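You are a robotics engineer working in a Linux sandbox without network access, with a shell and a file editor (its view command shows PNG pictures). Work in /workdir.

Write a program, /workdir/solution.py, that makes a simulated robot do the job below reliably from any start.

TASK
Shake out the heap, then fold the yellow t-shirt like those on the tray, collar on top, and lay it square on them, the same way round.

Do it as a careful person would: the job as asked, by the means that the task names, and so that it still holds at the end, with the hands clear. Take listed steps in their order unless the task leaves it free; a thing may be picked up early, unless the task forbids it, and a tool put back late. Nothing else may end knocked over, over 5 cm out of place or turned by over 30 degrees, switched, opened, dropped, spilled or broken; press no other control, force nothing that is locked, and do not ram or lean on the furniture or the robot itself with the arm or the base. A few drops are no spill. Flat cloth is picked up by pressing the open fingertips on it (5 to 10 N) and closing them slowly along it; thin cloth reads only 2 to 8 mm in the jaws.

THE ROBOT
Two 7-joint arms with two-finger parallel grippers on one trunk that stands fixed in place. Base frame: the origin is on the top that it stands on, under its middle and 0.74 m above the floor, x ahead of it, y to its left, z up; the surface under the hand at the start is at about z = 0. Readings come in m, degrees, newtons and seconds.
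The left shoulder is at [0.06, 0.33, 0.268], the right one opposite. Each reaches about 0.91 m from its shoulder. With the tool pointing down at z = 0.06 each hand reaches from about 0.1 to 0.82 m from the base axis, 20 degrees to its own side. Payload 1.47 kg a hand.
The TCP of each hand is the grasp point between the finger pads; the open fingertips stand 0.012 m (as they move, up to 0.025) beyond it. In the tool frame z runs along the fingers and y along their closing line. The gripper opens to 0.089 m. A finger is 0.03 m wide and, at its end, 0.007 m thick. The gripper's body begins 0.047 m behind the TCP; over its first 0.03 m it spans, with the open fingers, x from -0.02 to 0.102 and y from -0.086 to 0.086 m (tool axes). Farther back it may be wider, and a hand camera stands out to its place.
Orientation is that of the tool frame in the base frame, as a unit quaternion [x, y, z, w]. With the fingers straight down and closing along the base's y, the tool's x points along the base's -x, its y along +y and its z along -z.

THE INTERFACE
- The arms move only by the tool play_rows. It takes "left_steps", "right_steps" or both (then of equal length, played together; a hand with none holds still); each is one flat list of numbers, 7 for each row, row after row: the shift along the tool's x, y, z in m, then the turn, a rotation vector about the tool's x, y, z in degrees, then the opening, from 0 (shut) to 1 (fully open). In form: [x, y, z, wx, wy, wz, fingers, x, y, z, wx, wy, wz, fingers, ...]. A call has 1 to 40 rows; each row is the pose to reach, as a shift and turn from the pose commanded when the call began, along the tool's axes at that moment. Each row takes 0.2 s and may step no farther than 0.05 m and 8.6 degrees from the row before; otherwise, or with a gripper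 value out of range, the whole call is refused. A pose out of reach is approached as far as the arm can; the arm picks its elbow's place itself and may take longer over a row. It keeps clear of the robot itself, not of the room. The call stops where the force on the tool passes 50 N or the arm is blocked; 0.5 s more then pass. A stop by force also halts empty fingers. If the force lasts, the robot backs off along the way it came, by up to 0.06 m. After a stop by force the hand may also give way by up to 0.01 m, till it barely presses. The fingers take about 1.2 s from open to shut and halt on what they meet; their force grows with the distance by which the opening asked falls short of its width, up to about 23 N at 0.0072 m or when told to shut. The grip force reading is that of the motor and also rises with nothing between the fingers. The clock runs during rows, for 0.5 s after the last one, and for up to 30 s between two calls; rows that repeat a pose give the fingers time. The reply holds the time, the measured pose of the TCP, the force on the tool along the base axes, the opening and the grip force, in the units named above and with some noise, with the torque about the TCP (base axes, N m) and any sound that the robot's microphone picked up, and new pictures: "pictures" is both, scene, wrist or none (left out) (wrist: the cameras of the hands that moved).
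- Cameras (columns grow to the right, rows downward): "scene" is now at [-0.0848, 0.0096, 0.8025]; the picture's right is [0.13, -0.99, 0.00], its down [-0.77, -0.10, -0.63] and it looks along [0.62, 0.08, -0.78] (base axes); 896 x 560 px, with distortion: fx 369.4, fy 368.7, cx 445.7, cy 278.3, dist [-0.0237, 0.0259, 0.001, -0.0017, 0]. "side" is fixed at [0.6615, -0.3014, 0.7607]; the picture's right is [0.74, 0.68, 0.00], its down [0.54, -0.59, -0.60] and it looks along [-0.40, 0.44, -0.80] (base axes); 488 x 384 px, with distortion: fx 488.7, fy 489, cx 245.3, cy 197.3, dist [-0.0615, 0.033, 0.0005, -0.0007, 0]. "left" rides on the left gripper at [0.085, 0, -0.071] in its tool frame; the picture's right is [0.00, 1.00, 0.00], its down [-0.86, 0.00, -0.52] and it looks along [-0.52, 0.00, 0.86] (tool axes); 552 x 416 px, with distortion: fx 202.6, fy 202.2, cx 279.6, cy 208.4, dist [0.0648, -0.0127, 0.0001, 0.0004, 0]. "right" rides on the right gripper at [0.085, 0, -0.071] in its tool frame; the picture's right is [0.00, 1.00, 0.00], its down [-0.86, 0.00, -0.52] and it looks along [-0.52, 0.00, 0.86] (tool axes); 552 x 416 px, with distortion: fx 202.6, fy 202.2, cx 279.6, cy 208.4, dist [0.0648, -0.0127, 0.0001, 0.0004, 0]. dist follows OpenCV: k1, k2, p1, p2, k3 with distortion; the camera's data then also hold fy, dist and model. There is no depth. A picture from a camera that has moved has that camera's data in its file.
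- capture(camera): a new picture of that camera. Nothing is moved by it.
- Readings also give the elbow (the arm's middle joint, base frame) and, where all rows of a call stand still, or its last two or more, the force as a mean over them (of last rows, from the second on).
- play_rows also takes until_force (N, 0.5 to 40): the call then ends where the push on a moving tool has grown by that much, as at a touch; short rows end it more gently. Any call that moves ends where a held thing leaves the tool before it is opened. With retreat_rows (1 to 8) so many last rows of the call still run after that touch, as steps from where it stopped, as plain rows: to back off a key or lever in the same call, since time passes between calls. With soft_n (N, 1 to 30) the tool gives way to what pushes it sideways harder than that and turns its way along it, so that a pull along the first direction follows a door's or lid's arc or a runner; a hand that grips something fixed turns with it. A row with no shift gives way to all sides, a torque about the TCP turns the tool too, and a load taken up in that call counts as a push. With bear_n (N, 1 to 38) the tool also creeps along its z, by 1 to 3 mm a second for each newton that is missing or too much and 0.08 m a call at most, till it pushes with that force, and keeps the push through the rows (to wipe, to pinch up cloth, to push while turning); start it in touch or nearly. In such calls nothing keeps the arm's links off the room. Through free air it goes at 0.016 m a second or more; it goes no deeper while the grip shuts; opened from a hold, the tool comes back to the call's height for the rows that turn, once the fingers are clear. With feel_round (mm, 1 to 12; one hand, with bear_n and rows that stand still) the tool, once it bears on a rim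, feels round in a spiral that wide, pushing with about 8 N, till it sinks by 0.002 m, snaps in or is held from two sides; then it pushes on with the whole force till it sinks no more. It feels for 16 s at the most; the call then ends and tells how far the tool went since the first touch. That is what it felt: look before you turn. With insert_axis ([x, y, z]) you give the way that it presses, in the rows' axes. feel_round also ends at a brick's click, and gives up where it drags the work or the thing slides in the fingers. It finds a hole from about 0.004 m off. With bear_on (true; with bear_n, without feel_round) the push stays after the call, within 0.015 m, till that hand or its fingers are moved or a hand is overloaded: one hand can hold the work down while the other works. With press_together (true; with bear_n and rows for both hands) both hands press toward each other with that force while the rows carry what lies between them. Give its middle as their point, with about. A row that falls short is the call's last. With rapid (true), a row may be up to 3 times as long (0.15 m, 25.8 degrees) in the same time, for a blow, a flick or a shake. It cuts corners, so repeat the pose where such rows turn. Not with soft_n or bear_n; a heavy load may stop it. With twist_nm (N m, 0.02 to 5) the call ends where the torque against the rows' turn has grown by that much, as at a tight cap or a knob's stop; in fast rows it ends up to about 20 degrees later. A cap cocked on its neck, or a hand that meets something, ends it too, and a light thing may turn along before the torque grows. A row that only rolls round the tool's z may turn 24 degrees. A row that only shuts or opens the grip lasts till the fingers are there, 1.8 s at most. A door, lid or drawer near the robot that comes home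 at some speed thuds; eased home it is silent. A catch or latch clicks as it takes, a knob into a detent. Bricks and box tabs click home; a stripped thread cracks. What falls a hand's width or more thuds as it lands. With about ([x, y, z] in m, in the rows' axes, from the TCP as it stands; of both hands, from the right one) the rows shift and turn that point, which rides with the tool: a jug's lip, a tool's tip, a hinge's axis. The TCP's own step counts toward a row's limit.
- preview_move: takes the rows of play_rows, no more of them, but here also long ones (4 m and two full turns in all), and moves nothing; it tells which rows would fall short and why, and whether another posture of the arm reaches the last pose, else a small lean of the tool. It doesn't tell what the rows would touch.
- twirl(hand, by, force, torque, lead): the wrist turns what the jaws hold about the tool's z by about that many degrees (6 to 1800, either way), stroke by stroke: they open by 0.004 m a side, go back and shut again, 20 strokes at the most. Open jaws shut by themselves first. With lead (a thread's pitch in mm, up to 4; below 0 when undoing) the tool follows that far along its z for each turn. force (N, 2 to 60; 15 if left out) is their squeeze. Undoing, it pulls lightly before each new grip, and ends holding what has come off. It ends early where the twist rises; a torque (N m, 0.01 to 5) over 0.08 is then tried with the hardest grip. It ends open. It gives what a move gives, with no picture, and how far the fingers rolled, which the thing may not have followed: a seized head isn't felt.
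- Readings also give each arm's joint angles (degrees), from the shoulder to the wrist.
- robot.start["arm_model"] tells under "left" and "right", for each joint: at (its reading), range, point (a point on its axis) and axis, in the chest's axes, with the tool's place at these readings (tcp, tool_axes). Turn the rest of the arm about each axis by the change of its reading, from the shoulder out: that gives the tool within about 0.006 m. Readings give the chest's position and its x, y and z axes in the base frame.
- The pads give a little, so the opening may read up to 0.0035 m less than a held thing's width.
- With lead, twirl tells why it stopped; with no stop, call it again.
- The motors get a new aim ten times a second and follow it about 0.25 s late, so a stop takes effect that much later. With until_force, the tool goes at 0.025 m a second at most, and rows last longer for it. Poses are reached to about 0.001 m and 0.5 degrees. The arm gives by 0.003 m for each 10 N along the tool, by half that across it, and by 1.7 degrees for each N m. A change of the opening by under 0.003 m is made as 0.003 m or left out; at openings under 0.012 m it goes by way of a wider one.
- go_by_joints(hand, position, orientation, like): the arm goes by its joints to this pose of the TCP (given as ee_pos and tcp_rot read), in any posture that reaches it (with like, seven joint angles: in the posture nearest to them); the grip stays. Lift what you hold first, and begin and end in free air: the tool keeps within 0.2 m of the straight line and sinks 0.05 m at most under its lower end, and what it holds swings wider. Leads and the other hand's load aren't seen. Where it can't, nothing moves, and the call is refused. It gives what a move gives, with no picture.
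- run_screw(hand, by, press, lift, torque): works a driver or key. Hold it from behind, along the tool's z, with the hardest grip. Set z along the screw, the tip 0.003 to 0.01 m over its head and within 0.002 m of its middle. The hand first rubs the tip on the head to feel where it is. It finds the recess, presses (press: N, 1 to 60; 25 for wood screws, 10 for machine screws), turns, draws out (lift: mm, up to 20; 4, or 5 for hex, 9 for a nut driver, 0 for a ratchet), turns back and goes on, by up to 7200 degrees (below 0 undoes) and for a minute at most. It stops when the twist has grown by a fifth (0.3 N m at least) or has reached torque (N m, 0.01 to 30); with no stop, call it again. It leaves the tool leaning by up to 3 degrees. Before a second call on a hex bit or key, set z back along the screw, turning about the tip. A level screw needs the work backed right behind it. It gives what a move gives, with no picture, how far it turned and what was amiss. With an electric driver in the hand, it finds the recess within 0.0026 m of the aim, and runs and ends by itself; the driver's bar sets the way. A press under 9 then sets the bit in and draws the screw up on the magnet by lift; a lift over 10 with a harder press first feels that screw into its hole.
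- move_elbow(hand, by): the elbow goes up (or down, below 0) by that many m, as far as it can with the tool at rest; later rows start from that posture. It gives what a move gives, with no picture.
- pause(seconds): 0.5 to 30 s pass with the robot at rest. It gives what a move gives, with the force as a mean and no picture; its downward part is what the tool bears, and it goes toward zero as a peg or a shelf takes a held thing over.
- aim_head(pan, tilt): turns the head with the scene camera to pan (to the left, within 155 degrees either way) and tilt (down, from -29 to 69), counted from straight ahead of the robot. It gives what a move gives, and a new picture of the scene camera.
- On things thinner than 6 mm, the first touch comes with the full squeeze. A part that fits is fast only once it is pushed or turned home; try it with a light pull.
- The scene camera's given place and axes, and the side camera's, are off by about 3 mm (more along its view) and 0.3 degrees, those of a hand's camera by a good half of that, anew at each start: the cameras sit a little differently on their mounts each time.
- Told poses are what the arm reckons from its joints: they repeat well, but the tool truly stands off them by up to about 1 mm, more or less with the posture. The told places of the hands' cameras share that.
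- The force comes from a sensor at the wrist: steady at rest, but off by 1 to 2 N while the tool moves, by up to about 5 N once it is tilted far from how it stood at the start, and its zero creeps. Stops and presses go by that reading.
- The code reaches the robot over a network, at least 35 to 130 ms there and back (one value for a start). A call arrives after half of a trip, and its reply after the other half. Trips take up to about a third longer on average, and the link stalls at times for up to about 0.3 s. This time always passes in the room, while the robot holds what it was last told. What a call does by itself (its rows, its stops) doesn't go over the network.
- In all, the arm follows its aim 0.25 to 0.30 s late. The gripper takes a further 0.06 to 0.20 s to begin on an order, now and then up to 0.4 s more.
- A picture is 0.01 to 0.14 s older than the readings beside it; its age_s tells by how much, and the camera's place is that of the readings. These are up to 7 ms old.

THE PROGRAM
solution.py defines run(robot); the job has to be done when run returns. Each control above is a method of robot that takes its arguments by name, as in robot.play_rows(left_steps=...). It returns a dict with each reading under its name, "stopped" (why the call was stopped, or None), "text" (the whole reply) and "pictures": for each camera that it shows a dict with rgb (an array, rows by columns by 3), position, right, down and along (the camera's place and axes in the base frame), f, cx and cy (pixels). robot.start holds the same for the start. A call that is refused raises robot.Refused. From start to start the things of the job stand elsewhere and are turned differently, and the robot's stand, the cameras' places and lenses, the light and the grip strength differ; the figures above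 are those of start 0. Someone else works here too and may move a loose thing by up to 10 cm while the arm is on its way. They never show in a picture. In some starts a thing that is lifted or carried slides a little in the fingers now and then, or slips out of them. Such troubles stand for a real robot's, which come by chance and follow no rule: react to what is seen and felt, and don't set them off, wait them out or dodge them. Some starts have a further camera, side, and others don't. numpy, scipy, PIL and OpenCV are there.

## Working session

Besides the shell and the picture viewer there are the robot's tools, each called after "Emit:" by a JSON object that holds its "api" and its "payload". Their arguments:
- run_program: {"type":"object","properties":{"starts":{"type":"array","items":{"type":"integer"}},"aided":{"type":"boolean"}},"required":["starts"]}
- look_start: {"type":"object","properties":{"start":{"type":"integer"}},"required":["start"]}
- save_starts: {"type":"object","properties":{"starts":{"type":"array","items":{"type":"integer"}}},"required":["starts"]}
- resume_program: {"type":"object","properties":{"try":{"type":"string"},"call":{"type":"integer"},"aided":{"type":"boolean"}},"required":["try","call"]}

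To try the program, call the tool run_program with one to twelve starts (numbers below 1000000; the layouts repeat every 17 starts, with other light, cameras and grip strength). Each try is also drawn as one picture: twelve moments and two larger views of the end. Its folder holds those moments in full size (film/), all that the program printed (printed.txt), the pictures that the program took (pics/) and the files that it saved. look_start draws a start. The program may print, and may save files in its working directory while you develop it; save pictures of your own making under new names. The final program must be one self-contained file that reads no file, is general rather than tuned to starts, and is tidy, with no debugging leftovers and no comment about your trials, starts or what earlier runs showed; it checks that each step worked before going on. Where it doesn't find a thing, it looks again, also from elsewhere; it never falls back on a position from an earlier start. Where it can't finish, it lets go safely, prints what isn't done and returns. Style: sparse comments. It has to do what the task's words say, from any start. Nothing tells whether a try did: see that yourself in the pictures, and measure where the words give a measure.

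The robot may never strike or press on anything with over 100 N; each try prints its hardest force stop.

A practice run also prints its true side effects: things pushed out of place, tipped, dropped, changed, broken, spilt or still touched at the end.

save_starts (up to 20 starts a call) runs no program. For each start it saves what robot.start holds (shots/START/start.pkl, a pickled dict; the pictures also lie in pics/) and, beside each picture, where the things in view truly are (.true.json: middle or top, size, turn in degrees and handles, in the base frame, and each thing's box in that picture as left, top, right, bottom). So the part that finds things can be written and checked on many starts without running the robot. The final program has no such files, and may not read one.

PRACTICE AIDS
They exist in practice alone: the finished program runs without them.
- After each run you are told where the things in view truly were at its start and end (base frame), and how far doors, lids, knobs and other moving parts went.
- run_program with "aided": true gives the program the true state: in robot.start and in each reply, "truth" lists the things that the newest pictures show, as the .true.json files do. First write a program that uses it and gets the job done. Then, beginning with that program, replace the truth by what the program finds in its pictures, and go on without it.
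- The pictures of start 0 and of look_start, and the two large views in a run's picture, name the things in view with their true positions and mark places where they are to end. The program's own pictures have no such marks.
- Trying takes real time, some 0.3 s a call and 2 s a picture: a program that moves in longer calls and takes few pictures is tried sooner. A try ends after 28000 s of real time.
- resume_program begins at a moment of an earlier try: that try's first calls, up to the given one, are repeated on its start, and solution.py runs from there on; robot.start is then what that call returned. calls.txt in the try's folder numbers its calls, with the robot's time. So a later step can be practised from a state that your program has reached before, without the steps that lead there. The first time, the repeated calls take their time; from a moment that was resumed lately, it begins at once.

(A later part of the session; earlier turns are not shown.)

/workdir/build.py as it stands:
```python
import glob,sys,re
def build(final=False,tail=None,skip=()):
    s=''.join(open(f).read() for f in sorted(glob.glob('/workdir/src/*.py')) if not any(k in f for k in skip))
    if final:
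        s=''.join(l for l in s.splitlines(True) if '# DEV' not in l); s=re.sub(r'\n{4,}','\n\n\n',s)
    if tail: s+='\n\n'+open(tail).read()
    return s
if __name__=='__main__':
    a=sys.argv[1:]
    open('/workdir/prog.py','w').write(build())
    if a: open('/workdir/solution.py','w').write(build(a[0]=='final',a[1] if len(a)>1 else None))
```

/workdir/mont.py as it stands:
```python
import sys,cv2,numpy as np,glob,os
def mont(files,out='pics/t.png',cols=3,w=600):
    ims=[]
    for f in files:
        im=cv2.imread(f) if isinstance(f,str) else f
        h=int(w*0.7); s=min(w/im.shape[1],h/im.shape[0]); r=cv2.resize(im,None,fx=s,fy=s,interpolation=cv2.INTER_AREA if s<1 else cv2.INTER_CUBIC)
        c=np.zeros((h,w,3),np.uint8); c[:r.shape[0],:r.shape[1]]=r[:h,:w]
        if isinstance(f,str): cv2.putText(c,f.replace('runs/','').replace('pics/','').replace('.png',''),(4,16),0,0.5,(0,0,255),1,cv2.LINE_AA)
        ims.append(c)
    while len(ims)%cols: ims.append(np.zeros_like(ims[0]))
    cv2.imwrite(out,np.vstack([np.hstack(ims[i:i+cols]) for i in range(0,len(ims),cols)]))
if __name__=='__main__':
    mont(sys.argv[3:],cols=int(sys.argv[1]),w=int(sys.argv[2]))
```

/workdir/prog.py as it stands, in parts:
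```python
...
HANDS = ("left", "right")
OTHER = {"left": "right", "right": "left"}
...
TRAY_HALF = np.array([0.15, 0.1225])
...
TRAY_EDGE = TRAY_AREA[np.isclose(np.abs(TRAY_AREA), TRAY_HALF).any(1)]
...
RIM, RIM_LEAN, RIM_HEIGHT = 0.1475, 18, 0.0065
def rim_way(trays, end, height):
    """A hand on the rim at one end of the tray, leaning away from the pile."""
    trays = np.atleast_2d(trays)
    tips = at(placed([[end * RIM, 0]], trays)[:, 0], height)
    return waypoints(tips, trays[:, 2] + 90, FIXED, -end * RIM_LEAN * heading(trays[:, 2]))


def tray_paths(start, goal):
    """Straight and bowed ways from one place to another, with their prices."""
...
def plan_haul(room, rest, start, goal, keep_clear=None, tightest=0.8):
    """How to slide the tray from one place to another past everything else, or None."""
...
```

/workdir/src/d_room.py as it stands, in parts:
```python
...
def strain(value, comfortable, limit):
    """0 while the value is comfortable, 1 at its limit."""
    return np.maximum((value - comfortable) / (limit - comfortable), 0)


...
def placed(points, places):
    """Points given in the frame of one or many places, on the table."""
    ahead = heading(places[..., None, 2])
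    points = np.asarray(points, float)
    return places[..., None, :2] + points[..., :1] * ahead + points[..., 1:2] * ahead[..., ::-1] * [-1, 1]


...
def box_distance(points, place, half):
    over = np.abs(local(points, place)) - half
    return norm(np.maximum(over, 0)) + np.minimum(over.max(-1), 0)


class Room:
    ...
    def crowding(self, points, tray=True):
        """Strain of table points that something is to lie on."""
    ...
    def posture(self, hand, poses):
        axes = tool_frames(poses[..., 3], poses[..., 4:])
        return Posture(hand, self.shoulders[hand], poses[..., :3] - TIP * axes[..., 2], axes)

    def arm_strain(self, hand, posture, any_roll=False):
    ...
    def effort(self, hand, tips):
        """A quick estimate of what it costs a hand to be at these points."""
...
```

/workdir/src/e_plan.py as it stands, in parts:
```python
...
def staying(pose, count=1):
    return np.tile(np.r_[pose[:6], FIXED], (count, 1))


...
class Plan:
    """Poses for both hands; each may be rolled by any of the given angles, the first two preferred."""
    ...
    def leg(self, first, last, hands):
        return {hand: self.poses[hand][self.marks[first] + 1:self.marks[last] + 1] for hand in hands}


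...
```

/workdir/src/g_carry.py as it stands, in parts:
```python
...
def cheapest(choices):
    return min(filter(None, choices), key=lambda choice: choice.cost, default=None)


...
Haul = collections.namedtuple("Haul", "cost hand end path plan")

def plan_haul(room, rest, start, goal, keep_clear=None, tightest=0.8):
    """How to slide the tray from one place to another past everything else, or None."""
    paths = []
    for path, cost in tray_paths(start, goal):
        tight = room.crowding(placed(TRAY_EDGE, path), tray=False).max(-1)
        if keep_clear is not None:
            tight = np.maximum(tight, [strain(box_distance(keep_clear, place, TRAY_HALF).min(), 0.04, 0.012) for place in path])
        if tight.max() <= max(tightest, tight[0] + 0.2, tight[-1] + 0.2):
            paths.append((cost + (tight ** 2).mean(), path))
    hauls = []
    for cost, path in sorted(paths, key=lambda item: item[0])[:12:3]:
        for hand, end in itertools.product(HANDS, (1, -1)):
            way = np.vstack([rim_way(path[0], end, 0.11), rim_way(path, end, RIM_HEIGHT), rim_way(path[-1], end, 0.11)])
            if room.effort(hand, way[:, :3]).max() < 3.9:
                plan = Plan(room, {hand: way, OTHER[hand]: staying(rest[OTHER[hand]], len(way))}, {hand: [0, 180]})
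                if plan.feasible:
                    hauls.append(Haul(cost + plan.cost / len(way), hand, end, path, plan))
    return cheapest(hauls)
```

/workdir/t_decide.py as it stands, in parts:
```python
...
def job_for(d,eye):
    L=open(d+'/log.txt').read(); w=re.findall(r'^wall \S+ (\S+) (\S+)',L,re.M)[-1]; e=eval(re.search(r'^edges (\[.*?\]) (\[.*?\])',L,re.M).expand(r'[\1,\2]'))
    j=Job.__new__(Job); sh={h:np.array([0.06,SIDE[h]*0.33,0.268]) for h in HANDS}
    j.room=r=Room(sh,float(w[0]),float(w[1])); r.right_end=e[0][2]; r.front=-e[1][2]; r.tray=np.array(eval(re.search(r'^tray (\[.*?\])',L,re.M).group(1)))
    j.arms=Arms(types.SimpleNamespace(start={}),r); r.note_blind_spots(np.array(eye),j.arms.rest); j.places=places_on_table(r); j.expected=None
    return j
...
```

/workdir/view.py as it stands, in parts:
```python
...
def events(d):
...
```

View /workdir/pics/t.png

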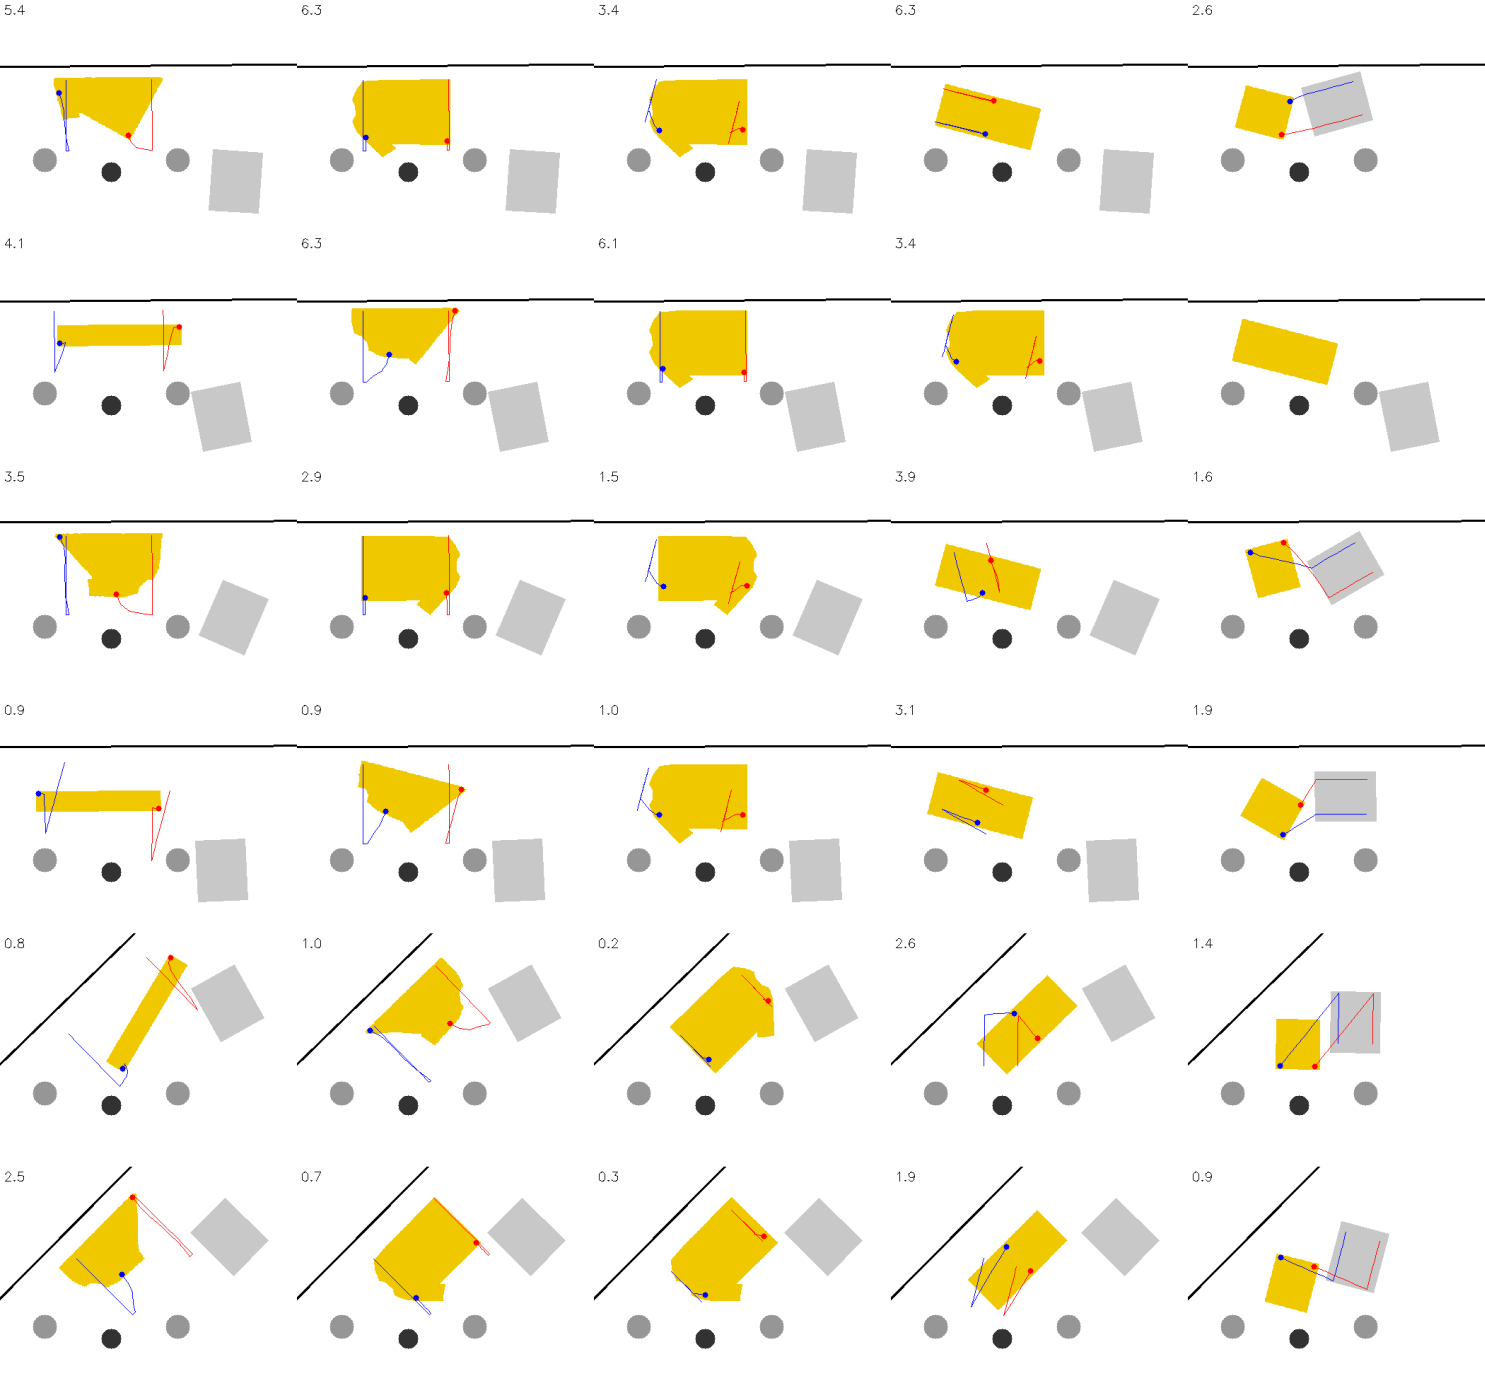

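```bash
cd /workdir && cat > t4.py <<'EOF'
from t_decide import *
j=job_for('runs/021_start16',[-0.085,0,0.8]); r=j.room; print(r.tray,r.front,r.right_end,r.depth)
for goal in ([0.36,-0.17,105],[0.36,-0.17,90],[0.36,-0.2,-90],[0.35,-0.2,0]):
    goal=np.array(goal,float)
    T=[(r.crowding(placed(TRAY_EDGE,p),tray=False).max(-1),c) for p,c in tray_paths(r.tray,goal)]
    k=np.argmin([t[1:-1].max() for t,c in T]); print(goal,T[k][0].round(2),T[k][1]); h=plan_haul(r,j.arms.rest,r.tray,goal); print(h and (h.cost,h.hand,h.end))
    path=list(tray_paths(r.tray,goal))[k][0]
    for end in (1,-1):
        w=rim_way(path,end,RIM_HEIGHT)[:,:6]
        print(end,[r.arm_strain('right',r.posture('right',w+np.eye(6)[3]*roll)).round(1) for roll in (0,180)])
EOF
python3 t4.py
```

```text
[-0.057 -0.545 11.126] -0.264 0.856 0.518
[  0.36  -0.17 105.  ] [1.29 0.   0.   0.   0.   0.   0.   0.   0.89] 0.405
None
1 [array([1.6, 0.3, 0.3, 0.3, 0.3, 0.2, 0.1, 0. , 0.1]), array([1.4, 0.2, 0. , 0. , 0.3, 0.3, 0. , 0. , 0. ])]
-1 [array([0.1, 0. , 0.1, 0.1, 0.1, 0.1, 0.2, 0.3, 0.5]), array([0.1, 0. , 0. , 0. , 0. , 0. , 0. , 0. , 1.4])]
[ 0.36 -0.17 90.  ] [1.29 0.   0.   0.   0.   0.   0.   0.   0.  ] 0.48000000000000004
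(np.float64(0.5695169406066256), 'right', -1)
1 [array([1.6, 0.4, 0.4, 0.4, 0.4, 0.2, 0.1, 0. , 0. ]), array([1.4, 0.4, 0. , 0. , 0. , 0. , 0. , 0. , 0. ])]
-1 [array([0.1, 0. , 0. , 0. , 0. , 0.1, 0.2, 0.4, 0.7]), array([0.1, 0. , 0.1, 0. , 0. , 0. , 0. , 0. , 0. ])]
[  0.36  -0.2  -90.  ] [1.29 0.   0.   0.   0.   0.15 0.   0.   0.  ] 0.555
None
1 [array([1.6, 0. , 0. , 0.2, 0. , 0. , 0. , 0. , 0. ]), array([1.4, 0. , 0.1, 0.2, 0. , 0. , 0. , 0.3, 0.6])]
-1 [array([0.1, 0.3, 2. , 3.1, 2. , 1. , 0. , 0. , 0. ]), array([0.1, 0.2, 2. , 3.1, 2. , 1. , 0.2, 0. , 0. ])]
[ 0.35 -0.2   0.  ] [1.29 0.   0.   0.   0.   0.   0.   0.   0.38] 0.48
None
1 [array([1.6, 0.2, 0.1, 2. , 3.4, 4.1, 4.5, 4.8, 5.3]), array([1.4, 0. , 0. , 2. , 3.4, 4.1, 4.5, 4.8, 5.3])]
-1 [array([0.1, 0.1, 0.5, 0.7, 0.9, 1.9, 4.3, 3.8, 2. ]), array([0.1, 0. , 0. , 0. , 0.7, 1.9, 4.3, 3.8, 2. ])]
```

```bash
cd /workdir && python3 - <<'EOF'
s=open('src/g_carry.py').read()
a=s.index('def plan_haul(')
s=s[:a]+'''def haul_along(room, rest, path):
    hauls = []
    for hand, end in itertools.product(HANDS, (1, -1)):
        way = np.vstack([rim_way(path[0], end, 0.11), rim_way(path, end, RIM_HEIGHT), rim_way(path[-1], end, 0.11)])
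        if room.effort(hand, way[:, :3]).max() < 3.9:
            plan = Plan(room, {hand: way, OTHER[hand]: staying(rest[OTHER[hand]], len(way))}, {hand: [0, 180]})
            if plan.feasible:
                hauls.append(Haul(plan.cost / len(way), hand, end, path, plan))
    return cheapest(hauls)


def plan_haul(room, rest, start, goal, keep_clear=None, tightest=0.8):
    """How to slide the tray past everything else to a goal, or to where the grip is changed; else None."""
    paths = []
    for path, cost in tray_paths(start, goal):
        tight = room.crowding(placed(TRAY_EDGE, path), tray=False).max(-1)
        if keep_clear is not None:
            tight = np.maximum(tight, [strain(box_distance(keep_clear, place, TRAY_HALF).min(), 0.04, 0.012) for place in path])
        if tight.max() <= max(tightest, tight[0] + 0.2, tight[-1] + 0.2):
            paths.append((cost + (tight ** 2).mean(), path))
    paths = sorted(paths, key=lambda item: item[0])[:12:3]
    for split in (None, 4, 2, 6):
        hauls = []
        for cost, path in paths:
            legs = [haul_along(room, rest, leg) for leg in ([path[:split + 1], path[split:]] if split else [path])]
            if all(legs):
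                hauls.append(legs[0]._replace(cost=cost + sum(leg.cost for leg in legs) + 0.5 * bool(split)))
        if hauls:
            return cheapest(hauls)
    return None
'''
open('src/g_carry.py','w').write(s)
EOF
python3 build.py; (timeout 500 python3 t_mock.py "[8,7,9,11,12]" > /tmp/m1.txt 2>&1 &) ; timeout 500 python3 t_mock.py "[16,6,13,15]" 2>&1 | tail -30; sleep 10; cat /tmp/m1.txt
```

```text
16 tray [ 0.  -0.6  0. ] l:0.50/0.3 r:0.60/0.6 rl:0.30/4.1 lr:0.35f/6.3 lr:0.35f/6.1 lr:0.06/3.4 lr:0.14/5.6 lr:0.14/1.0 sim 316 cpu 34
6 tray [ 0.35 -0.41 33.5 ] r:0.50/0.2 r:0.60/0.5 rl:0.36/1.1 lr:0.39/2.1 lr:0.06/0.5 lr:0.14/2.2 lr:0.14/0.9 sim 279 cpu 9
13 tray [ 0.39 -0.52 46.  ] r:0.50/0.2 r:0.60/0.5 rl:0.36/0.8 lr:0.39f/0.8 lr:0.06/0.3 lr:0.14/1.5 lr:0.14/0.6 sim 262 cpu 11
15 tray [ 0.41 -0.47 66.5 ] r:0.50/0.2 r:0.60/0.5 lr:0.36/1.4 rl:0.36/1.5 rl:0.39/1.7 rl:0.06/0.2 rl:0.14/2.6 rl:0.14/2.1 sim 276 cpu 12
8 tray [ 0.  -0.6  0. ] l:0.50/0.3 r:0.60/0.7 rl:0.30/3.4 rl:0.30/4.9 lr:0.35f/5.4 lr:0.35f/6.3 lr:0.06/3.4 rl:0.14/6.3 lr:0.14/2.6 sim 348 cpu 38
7 tray [ 0.42 -0.48 50.  ] r:0.50/0.2 r:0.60/0.4 lr:0.36/1.4 lr:0.39f/0.9 lr:0.06/0.3 lr:0.14/1.7 lr:0.14/0.6 sim 258 cpu 10
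9 tray [ 0.42 -0.48 50.  ] r:0.50/0.2 r:0.60/0.5 rl:0.36/1.7 lr:0.39f/1.0 lr:0.06/0.4 lr:0.14/2.6 lr:0.14/0.9 sim 247 cpu 11
11 tray [ 0.42 -0.48 50.  ] r:0.50/0.2 r:0.60/0.4 rl:0.36/0.8 rl:0.36/1.3 rl:0.39f/0.9 rl:0.06/0.3 rl:0.14/2.5 rl:0.14/1.4 sim 295 cpu 10
```

```bash
cd /workdir && python3 build.py dev
```

```text
(no output)
```

Emit:
{"api": "run_program", "payload": {"starts": [0,1,2,4,5,8,10,13,14,16], "aided": true}}

```text
start 0: the program ran to its end; ended at 390 s after 160 calls; force stops 0; side effects: none; picture: runs/022_start0/film.png
truly, at the start (base frame, m): yellow t-shirt middle [0.56, 0.013, 0.038], its own corners (two of the hem, then the upper outer ends) [[0.63, 0.061, 0.002], [0.575, -0.01, 0.002], [0.48, 0.076, 0.001], [0.653, -0.003, 0.001]], the middle of its top edge [0.454, -0.002, 0.001], 17% lying open
truly, at the end (base frame, m): yellow t-shirt middle [0.486, -0.501, 0.059], its own corners (two of the hem, then the upper outer ends) [[0.462, -0.379, 0.049], [0.615, -0.486, 0.054], [0.523, -0.458, 0.056], [0.479, -0.375, 0.056]], the middle of its top edge [0.606, -0.444, 0.038], 35% lying open; folded yellow t-shirt middle [0.487, -0.51, 0.039], turned -42.0 degrees; folded yellow t-shirt middle [0.49, -0.498, 0.018], turned -45.0 degrees; cream parts tray middle [0.489, -0.504, 0.006], turned -43.0 degrees

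start 1: the program ran to its end; ended at 452 s after 180 calls; force stops 0; side effects: none; picture: runs/022_start1/film.png
truly, at the start (base frame, m): yellow t-shirt middle [0.571, -0.273, 0.038], its own corners (two of the hem, then the upper outer ends) [[0.651, -0.302, 0.002], [0.561, -0.299, 0.002], [0.576, -0.172, 0.001], [0.611, -0.359, 0.001]], the middle of its top edge [0.497, -0.195, 0.001], 17% lying open; folded yellow t-shirt middle [0.137, -0.548, 0.039], turned -87.0 degrees; folded yellow t-shirt middle [0.147, -0.541, 0.018], turned -89.0 degrees
truly, at the end (base frame, m): yellow t-shirt middle [0.406, 0.151, 0.014], its own corners (two of the hem, then the upper outer ends) [[0.478, 0.226, 0.002], [0.408, 0.049, 0.009], [0.446, 0.103, 0.015], [0.481, 0.184, 0.004]], the middle of its top edge [0.518, 0.06, 0.002], 37% lying open; folded yellow t-shirt middle [0.137, -0.548, 0.039], turned -87.0 degrees; folded yellow t-shirt middle [0.147, -0.541, 0.018], turned -89.0 degrees; cream parts tray middle [0.142, -0.545, 0.006], turned -88.0 degrees
Not done: the shirt is not folded neatly on the pile

start 2: the program ran to its end; ended at 295 s after 131 calls; force stops 0; side effects: none; picture: runs/022_start2/film.png
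truly, at the start (base frame, m): yellow t-shirt middle [0.532, -0.021, 0.038], its own corners (two of the hem, then the upper outer ends) [[0.581, 0.048, 0.002], [0.554, -0.038, 0.002], [0.436, 0.011, 0.001], [0.625, -0.005, 0.001]], the middle of its top edge [0.437, -0.071, 0.001], 17% lying open; folded yellow t-shirt middle [0.352, -0.426, 0.039], turned -57.0 degrees; folded yellow t-shirt middle [0.36, -0.421, 0.018], turned -60.0 degrees; tea towel middle [0.695, -0.011, 0.635], its own corners [[0.85, -0.156, 0.483], [0.561, 0.144, 0.475], [0.543, 0.128, 0.481], [0.822, -0.162, 0.47]], 6% lying open
truly, at the end (base frame, m): yellow t-shirt middle [0.285, -0.116, 0.013], its own corners (two of the hem, then the upper outer ends) [[0.362, -0.143, 0.003], [0.256, -0.21, 0.008], [0.326, -0.176, 0.004], [0.323, -0.15, 0.001]], the middle of its top edge [0.358, -0.236, 0.002], 33% lying open; folded yellow t-shirt middle [0.356, -0.423, 0.039], turned -57.0 degrees; folded yellow t-shirt middle [0.365, -0.418, 0.018], turned -60.0 degrees; cream parts tray middle [0.359, -0.418, 0.006], turned -58.0 degrees
Not done: the shirt is not folded neatly on the pile

start 4: the program ran to its end; ended at 315 s after 127 calls; force stops 0; side effects: none; picture: runs/022_start4/film.png
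truly, at the start (base frame, m): yellow t-shirt middle [0.481, -0.291, 0.038], its own corners (two of the hem, then the upper outer ends) [[0.564, -0.313, 0.002], [0.473, -0.317, 0.002], [0.479, -0.189, 0.001], [0.529, -0.373, 0.001]], the middle of its top edge [0.402, -0.219, 0.001], 17% lying open; tea towel middle [0.584, -0.399, 0.635], its own corners [[0.59, -0.611, 0.483], [0.599, -0.195, 0.475], [0.574, -0.193, 0.481], [0.567, -0.595, 0.47]], 6% lying open
truly, at the end (base frame, m): yellow t-shirt middle [0.361, 0.129, 0.013], its own corners (two of the hem, then the upper outer ends) [[0.423, 0.022, 0.007], [0.214, 0.132, 0.002], [0.266, 0.095, 0.004], [0.439, 0.023, 0.009]], the middle of its top edge [0.327, -0.015, 0.004], 37% lying open; folded yellow t-shirt middle [-0.002, -0.549, 0.039], turned -86.0 degrees; folded yellow t-shirt middle [0.01, -0.542, 0.018], turned -88.0 degrees; cream parts tray middle [0.004, -0.546, 0.006], turned -87.0 degrees
Not done: the shirt is not folded neatly on the pile

start 5: the program ran to its end; ended at 296 s after 108 calls; force stops 0; side effects: none; picture: runs/022_start5/film.png
truly, at the start (base frame, m): yellow t-shirt middle [0.36, -0.205, 0.038], its own corners (two of the hem, then the upper outer ends) [[0.444, -0.213, 0.002], [0.356, -0.232, 0.002], [0.34, -0.105, 0.001], [0.42, -0.277, 0.001]], the middle of its top edge [0.269, -0.146, 0.001], 17% lying open; tea towel middle [0.534, -0.349, 0.635], its own corners [[0.54, -0.561, 0.483], [0.549, -0.145, 0.475], [0.524, -0.143, 0.481], [0.517, -0.545, 0.47]], 6% lying open
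truly, at the end (base frame, m): yellow t-shirt middle [0.342, 0.139, 0.014], its own corners (two of the hem, then the upper outer ends) [[0.247, 0.049, 0.002], [0.327, 0.262, 0.002], [0.339, 0.259, 0.016], [0.239, 0.106, 0.004]], the middle of its top edge [0.219, 0.169, 0.004], 36% lying open; folded yellow t-shirt middle [0.097, -0.607, 0.039], turned -112.0 degrees; folded yellow t-shirt middle [0.107, -0.603, 0.018], turned -115.0 degrees; cream parts tray middle [0.103, -0.606, 0.006], turned -113.0 degrees; tea towel middle [0.534, -0.349, 0.635], its own corners [[0.54, -0.561, 0.483], [0.549, -0.145, 0.475], [0.524, -0.143, 0.481], [0.517, -0.545, 0.47]], 6% lying open
Not done: the shirt is not folded neatly on the pile

start 8: the program ran to its end; ended at 511 s after 167 calls; force stops 1, the hardest at 50 N; side effects: none; picture: runs/022_start8/film.png
truly, at the start (base frame, m): yellow t-shirt middle [0.394, -0.218, 0.038], its own corners (two of the hem, then the upper outer ends) [[0.476, -0.241, 0.002], [0.386, -0.244, 0.002], [0.393, -0.116, 0.001], [0.44, -0.301, 0.001]], the middle of its top edge [0.316, -0.144, 0.001], 17% lying open; tea towel middle [0.484, -0.399, 0.635], its own corners [[0.49, -0.611, 0.483], [0.499, -0.195, 0.475], [0.474, -0.193, 0.481], [0.467, -0.595, 0.47]], 6% lying open
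truly, at the end (base frame, m): yellow t-shirt middle [0.327, -0.028, 0.006], its own corners (two of the hem, then the upper outer ends) [[0.476, 0.204, 0.023], [0.254, 0.202, 0.002], [0.144, -0.139, 0.001], [0.365, -0.137, 0.007]], the middle of its top edge [0.337, -0.245, 0.002], 76% lying open; tea towel middle [0.484, -0.399, 0.635], its own corners [[0.49, -0.611, 0.483], [0.499, -0.195, 0.475], [0.474, -0.193, 0.481], [0.467, -0.595, 0.47]], 6% lying open
Not done: the shirt could not be shaken out flat

start 10: the program ran to its end; ended at 323 s after 138 calls; force stops 0; side effects: none; picture: runs/022_start10/film.png
truly, at the start (base frame, m): yellow t-shirt middle [0.397, 0.15, 0.038], its own corners (two of the hem, then the upper outer ends) [[0.449, 0.218, 0.002], [0.419, 0.133, 0.002], [0.302, 0.185, 0.001], [0.491, 0.163, 0.001]], the middle of its top edge [0.301, 0.103, 0.001], 17% lying open; tea towel middle [0.625, 0.06, 0.635], its own corners [[0.779, -0.086, 0.483], [0.49, 0.215, 0.475], [0.472, 0.199, 0.481], [0.751, -0.091, 0.47]], 6% lying open
truly, at the end (base frame, m): yellow t-shirt middle [0.275, -0.121, 0.012], its own corners (two of the hem, then the upper outer ends) [[0.393, -0.144, 0.004], [0.192, -0.253, 0.001], [0.27, -0.199, 0.008], [0.34, -0.16, 0.002]], the middle of its top edge [0.357, -0.232, 0.002], 37% lying open; folded yellow t-shirt middle [0.336, -0.408, 0.039], turned -53.0 degrees; folded yellow t-shirt middle [0.346, -0.404, 0.018], turned -56.0 degrees; cream parts tray middle [0.339, -0.402, 0.006], turned -55.0 degrees
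Not done: the shirt is not folded neatly on the pile

start 13: the program ran to its end; ended at 356 s after 149 calls; force stops 0; side effects: none; picture: runs/022_start13/film.png
truly, at the start (base frame, m): yellow t-shirt middle [0.474, -0.042, 0.038], its own corners (two of the hem, then the upper outer ends) [[0.52, 0.03, 0.002], [0.496, -0.057, 0.002], [0.376, -0.013, 0.001], [0.566, -0.022, 0.001]], the middle of its top edge [0.38, -0.095, 0.001], 17% lying open; folded yellow t-shirt middle [0.385, -0.527, 0.039], turned -43.0 degrees; folded yellow t-shirt middle [0.388, -0.517, 0.018], turned -45.0 degrees; cream parts tray middle [0.387, -0.521, 0.006], turned -44.0 degrees
truly, at the end (base frame, m): yellow t-shirt middle [0.294, 0.061, 0.013], its own corners (two of the hem, then the upper outer ends) [[0.186, 0.002, 0.005], [0.285, 0.168, 0.008], [0.244, 0.137, 0.001], [0.195, 0.043, 0.001]], the middle of its top edge [0.16, 0.085, 0.002], 38% lying open; folded yellow t-shirt middle [0.389, -0.535, 0.039], turned -41.0 degrees; folded yellow t-shirt middle [0.392, -0.522, 0.018], turned -43.0 degrees; cream parts tray middle [0.391, -0.529, 0.006], turned -42.0 degrees
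Not done: the shirt is not folded neatly on the pile

start 14: the program ran to its end; ended at 328 s after 137 calls; force stops 0; side effects: none; picture: runs/022_start14/film.png
truly, at the start (base frame, m): yellow t-shirt middle [0.548, 0.015, 0.038], its own corners (two of the hem, then the upper outer ends) [[0.621, 0.058, 0.002], [0.561, -0.009, 0.002], [0.473, 0.085, 0.001], [0.639, -0.008, 0.001]], the middle of its top edge [0.44, 0.009, 0.001], 17% lying open; folded yellow t-shirt middle [0.431, -0.542, 0.039], turned -29.0 degrees; folded yellow t-shirt middle [0.429, -0.526, 0.018], turned -31.0 degrees
truly, at the end (base frame, m): yellow t-shirt middle [0.304, -0.1, 0.012], its own corners (two of the hem, then the upper outer ends) [[0.439, -0.126, 0.006], [0.243, -0.22, 0.001], [0.263, -0.224, 0.007], [0.35, -0.143, 0.004]], the middle of its top edge [0.396, -0.204, 0.002], 38% lying open; folded yellow t-shirt middle [0.443, -0.54, 0.039], turned -27.0 degrees; folded yellow t-shirt middle [0.441, -0.524, 0.018], turned -29.0 degrees; cream parts tray middle [0.443, -0.534, 0.006], turned -28.0 degrees
Not done: the shirt is not folded neatly on the pile

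start 16: the program ran to its end; ended at 473 s after 162 calls; force stops 0; side effects: none; picture: runs/022_start16/film.png
truly, at the start (base frame, m): yellow t-shirt middle [0.338, -0.163, 0.038], its own corners (two of the hem, then the upper outer ends) [[0.421, -0.175, 0.002], [0.329, -0.189, 0.002], [0.338, -0.061, 0.001], [0.383, -0.246, 0.001]], the middle of its top edge [0.26, -0.089, 0.001], 17% lying open; tea towel middle [0.484, -0.399, 0.635], its own corners [[0.49, -0.611, 0.483], [0.499, -0.195, 0.475], [0.474, -0.193, 0.481], [0.467, -0.595, 0.47]], 6% lying open
truly, at the end (base frame, m): yellow t-shirt middle [0.423, -0.02, 0.01], its own corners (two of the hem, then the upper outer ends) [[0.301, 0.072, 0.002], [0.472, 0.27, 0.012], [0.402, -0.055, 0.019], [0.458, -0.247, 0.005]], the middle of its top edge [0.309, -0.165, 0.002], 40% lying open; tea towel middle [0.484, -0.399, 0.635], its own corners [[0.49, -0.611, 0.483], [0.499, -0.195, 0.475], [0.474, -0.193, 0.481], [0.467, -0.595, 0.47]], 6% lying open
Not done: the shirt could not be shaken out flat
```

```bash
cd /workdir; for n in 0 1 2 4 5 8 10 13 14 16; do echo "== $n: $(grep '^step' runs/022_start$n/log.txt | cut -c6- | tr '\n' ' ')"; grep "^oblong\|^setback\|^short\|^pile" runs/022_start$n/log.txt | cut -c1-170; done; A=1 N=9 python3 view.py 022 0 1 2 4 5 && cp pics/t.png pics/t1.png && A=1 N=9 python3 view.py 022 8 10 13 14 16
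```

```text
== 0: heap tip ends side side fold 
pile [0.491, -0.518, 48.324] 0.225 0.202 [0.004, 0.009] 0.706
oblong [0.392, -0.182, 301.686] size 0.476 0.208 bulge 0.007 filled 0.995 print [0.139, -0.008] 0.888
oblong [0.312, 0.015, 7.727] size 0.264 0.242 bulge 0.02 filled 0.942 print [0.022, -0.019] -5.743
pile [0.462, -0.298, 32.251] 0.224 0.203 [0.004, 0.009] 0.749
== 1: tip tip ends side tip ends side side side fold 
pile [0.137, -0.55, 2.727] 0.22 0.2 [0.004, 0.01] 1.286
oblong [0.409, 0.049, 302.987] size 0.464 0.207 bulge 0.008 filled 0.961 print [0.145, -0.016] -4.671
oblong [0.414, 0.151, 339.842] size 0.274 0.248 bulge 0.013 filled 0.918 print [0.042, -0.041] -5.798
setback Setback('the shirt is not folded to the size of the others')
== 2: heap tip ends side fold 
pile [0.356, -0.426, 32.801] 0.222 0.197 [0.002, 0.01] 1.348
oblong [0.394, -0.14, 312.757] size 0.469 0.187 bulge 0.003 filled 1.004 print [0.135, -0.001] 1.183
oblong [0.291, -0.125, 301.51] size 0.254 0.217 bulge 0.011 filled 0.971 print [0.025, -0.003] -0.22
pile [0.427, -0.391, 31.723] 0.219 0.198 [0.004, 0.01] 1.074
setback Setback('the hands cannot reach the shirt as it lies')
== 4: heap tip ends side side fold 
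pile [0.002, -0.552, 4.489] 0.222 0.2 [0.003, 0.009] 0.254
oblong [0.33, -0.089, 285.061] size 0.471 0.213 bulge 0.003 filled 0.968 print [0.136, 0.005] 0.939
oblong [0.347, 0.124, 239.855] size 0.258 0.264 bulge 0.01 filled 0.922 print [0.023, 0.011] -3.042
setback Setback('the shirt is not folded to the size of the others')
== 5: heap tip ends side fold 
pile [0.101, -0.608, 337.705] 0.227 0.204 [0.001, 0.008] 1.102
oblong [0.306, -0.071, 106.088] size 0.477 0.2 bulge 0.004 filled 0.988 print [0.14, -0.001] 0.694
oblong [0.337, 0.135, 161.512] size 0.254 0.281 bulge 0.012 filled 0.895 print [0.02, -0.001] 6.391
setback Setback('the shirt is not folded to the size of the others')
== 8: heap tip ends ends tip ends side tip ends side 
pile [-0.05, -0.621, -2.429] 0.227 0.202 [0.002, 0.01] 1.005
== 10: heap tip ends side side fold 
pile [0.335, -0.404, 35.247] 0.225 0.201 [0.003, 0.009] 0.857
oblong [0.399, -0.106, 299.646] size 0.476 0.204 bulge 0.003 filled 0.994 print [0.138, 0.001] 1.659
oblong [0.275, -0.134, 304.82] size 0.26 0.277 bulge 0.01 filled 0.914 print [0.025, 0.015] -4.493
setback Setback('the shirt is not folded to the size of the others')
== 13: heap tip ends tip ends side fold 
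pile [0.385, -0.533, 47.191] 0.225 0.203 [0.004, 0.009] 0.876
oblong [0.379, -0.139, 135.309] size 0.472 0.194 bulge 0.005 filled 1.005 print [0.143, 0.005] 0.11
oblong [0.295, 0.07, 169.496] size 0.263 0.266 bulge 0.016 filled 0.954 print [0.033, 0.018] -2.862
setback Setback('the shirt is not folded to the size of the others')
== 14: heap tip ends ends side fold 
pile [0.437, -0.545, 60.663] 0.226 0.203 [0.005, 0.01] 1.271
oblong [0.381, -0.177, 299.232] size 0.475 0.209 bulge 0.003 filled 0.995 print [0.142, 0.004] -0.145
oblong [0.304, -0.109, 295.604] size 0.265 0.277 bulge 0.016 filled 0.926 print [0.023, 0.024] 4.759
setback Setback('the shirt is not folded to the size of the others')
== 16: heap tip ends tip ends tip ends side side ends 
pile [-0.06, -0.55, 12.523] 0.228 0.205 [0.002, 0.01] 1.189
```

View /workdir/pics/t1.png

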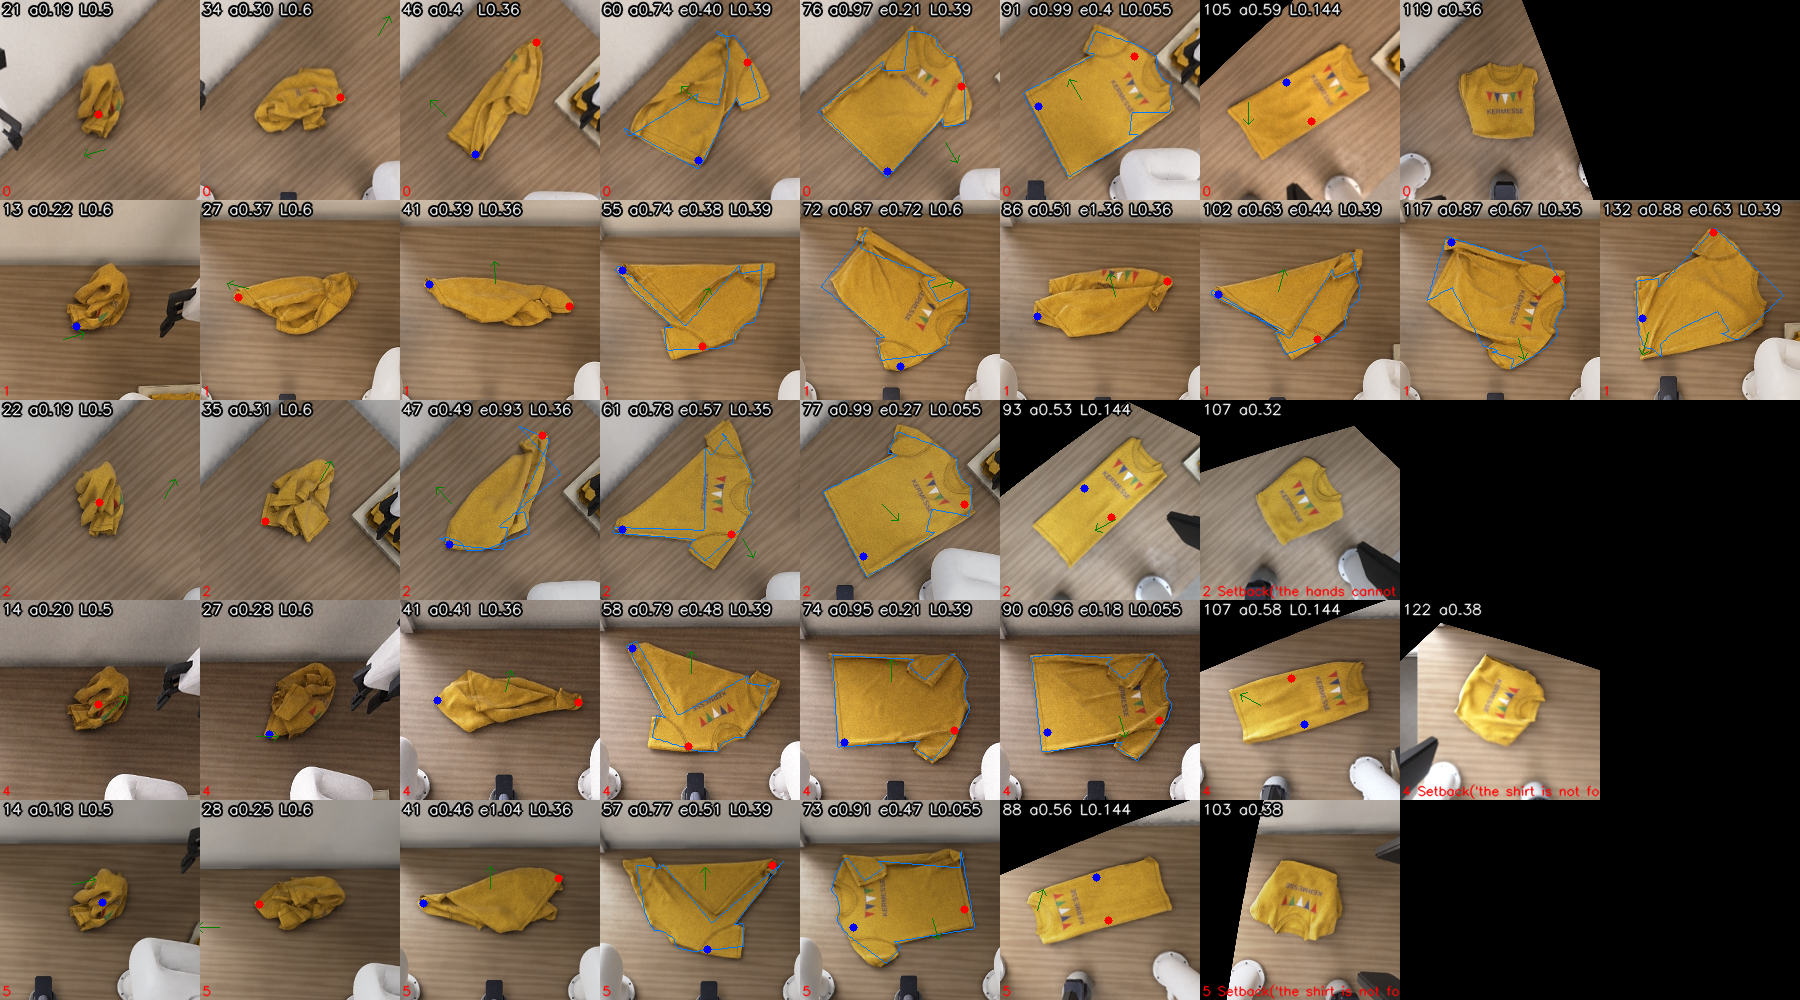

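View /workdir/pics/t.png

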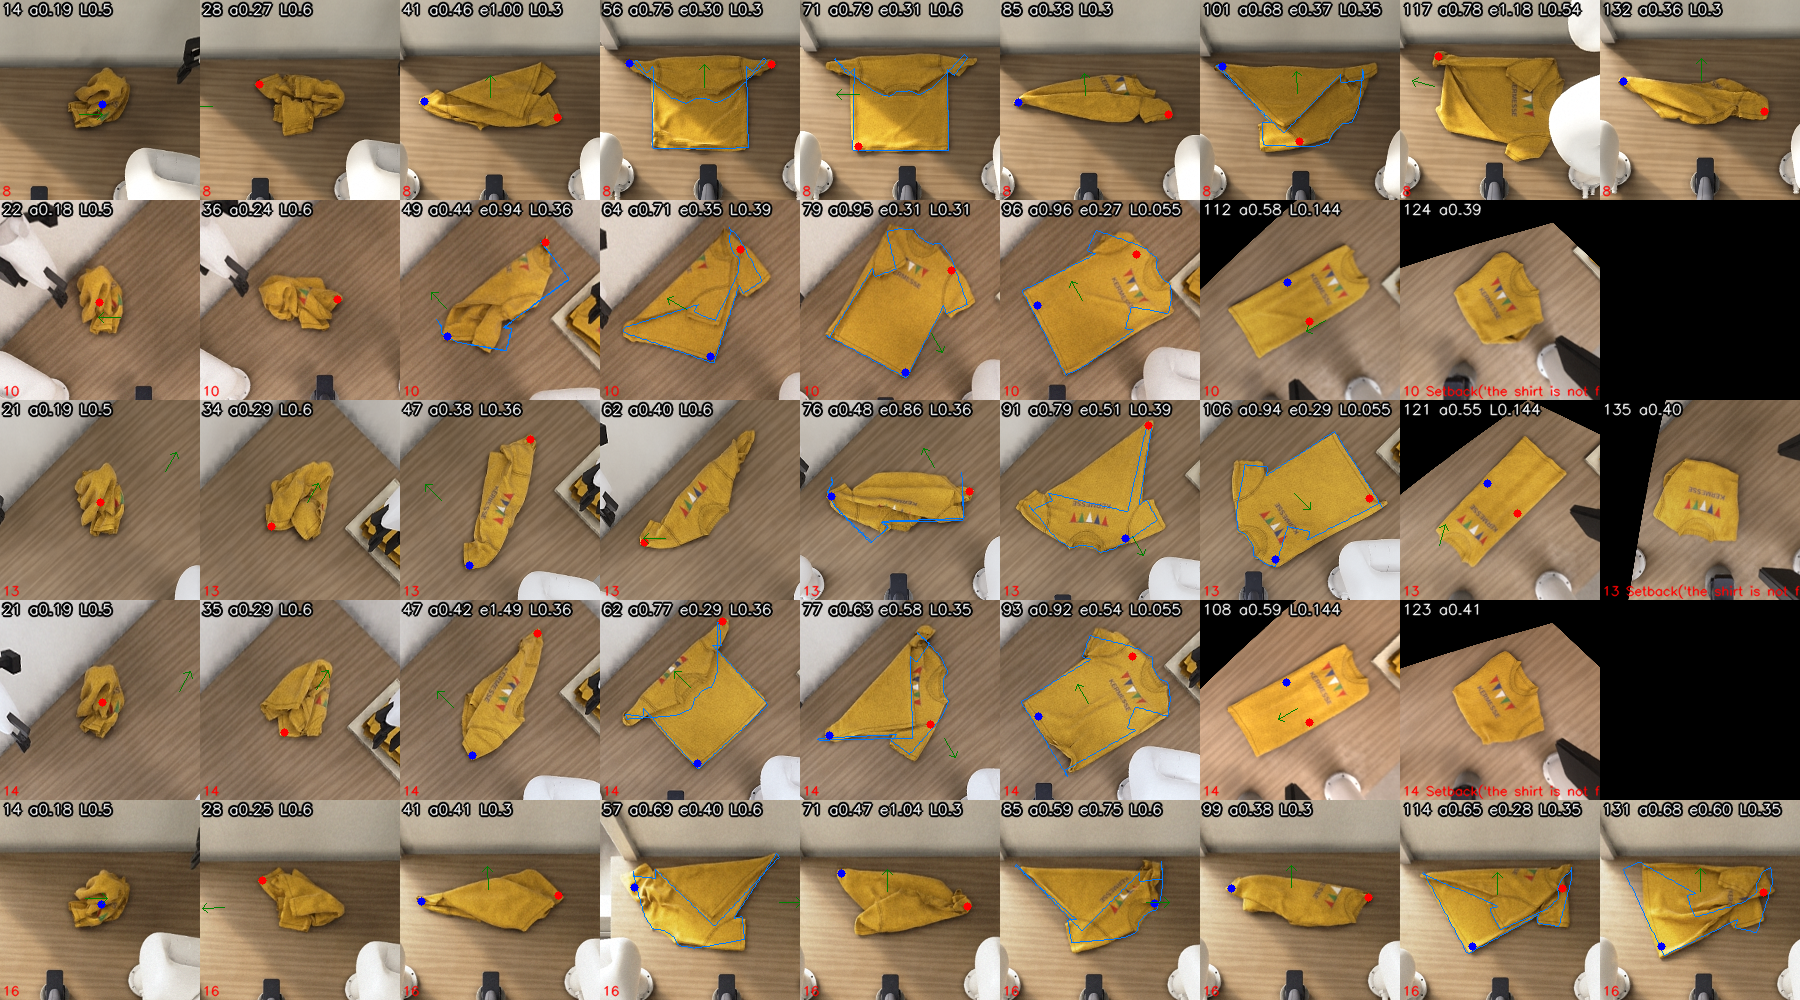

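```bash
cd /workdir && cat > last.py <<'EOF'
"""last.py RUN starts: hang picture and following close look for carries of a given travel"""
import sys,os
from view import events
from mont import mont
F=[]
for n in sys.argv[2:]:
    ev=events(f'runs/{sys.argv[1]}_start{n}')
    for i,e in enumerate(ev):
        if any(l.startswith('carry') and 'travel -0.144' in l for l in e['l']): F+=[x['f'] for x in ev[i+2:i+4]]
import cv2
def crop(f):
    im=cv2.imread(f); return im[60:460,170:730] if 'scene' in f else im[:330,40:512]
mont([crop(f) for f in F],cols=4,w=460)
EOF
python3 last.py 022 0 1 2 4 5 10 13 14
```

```text
(no output)
```

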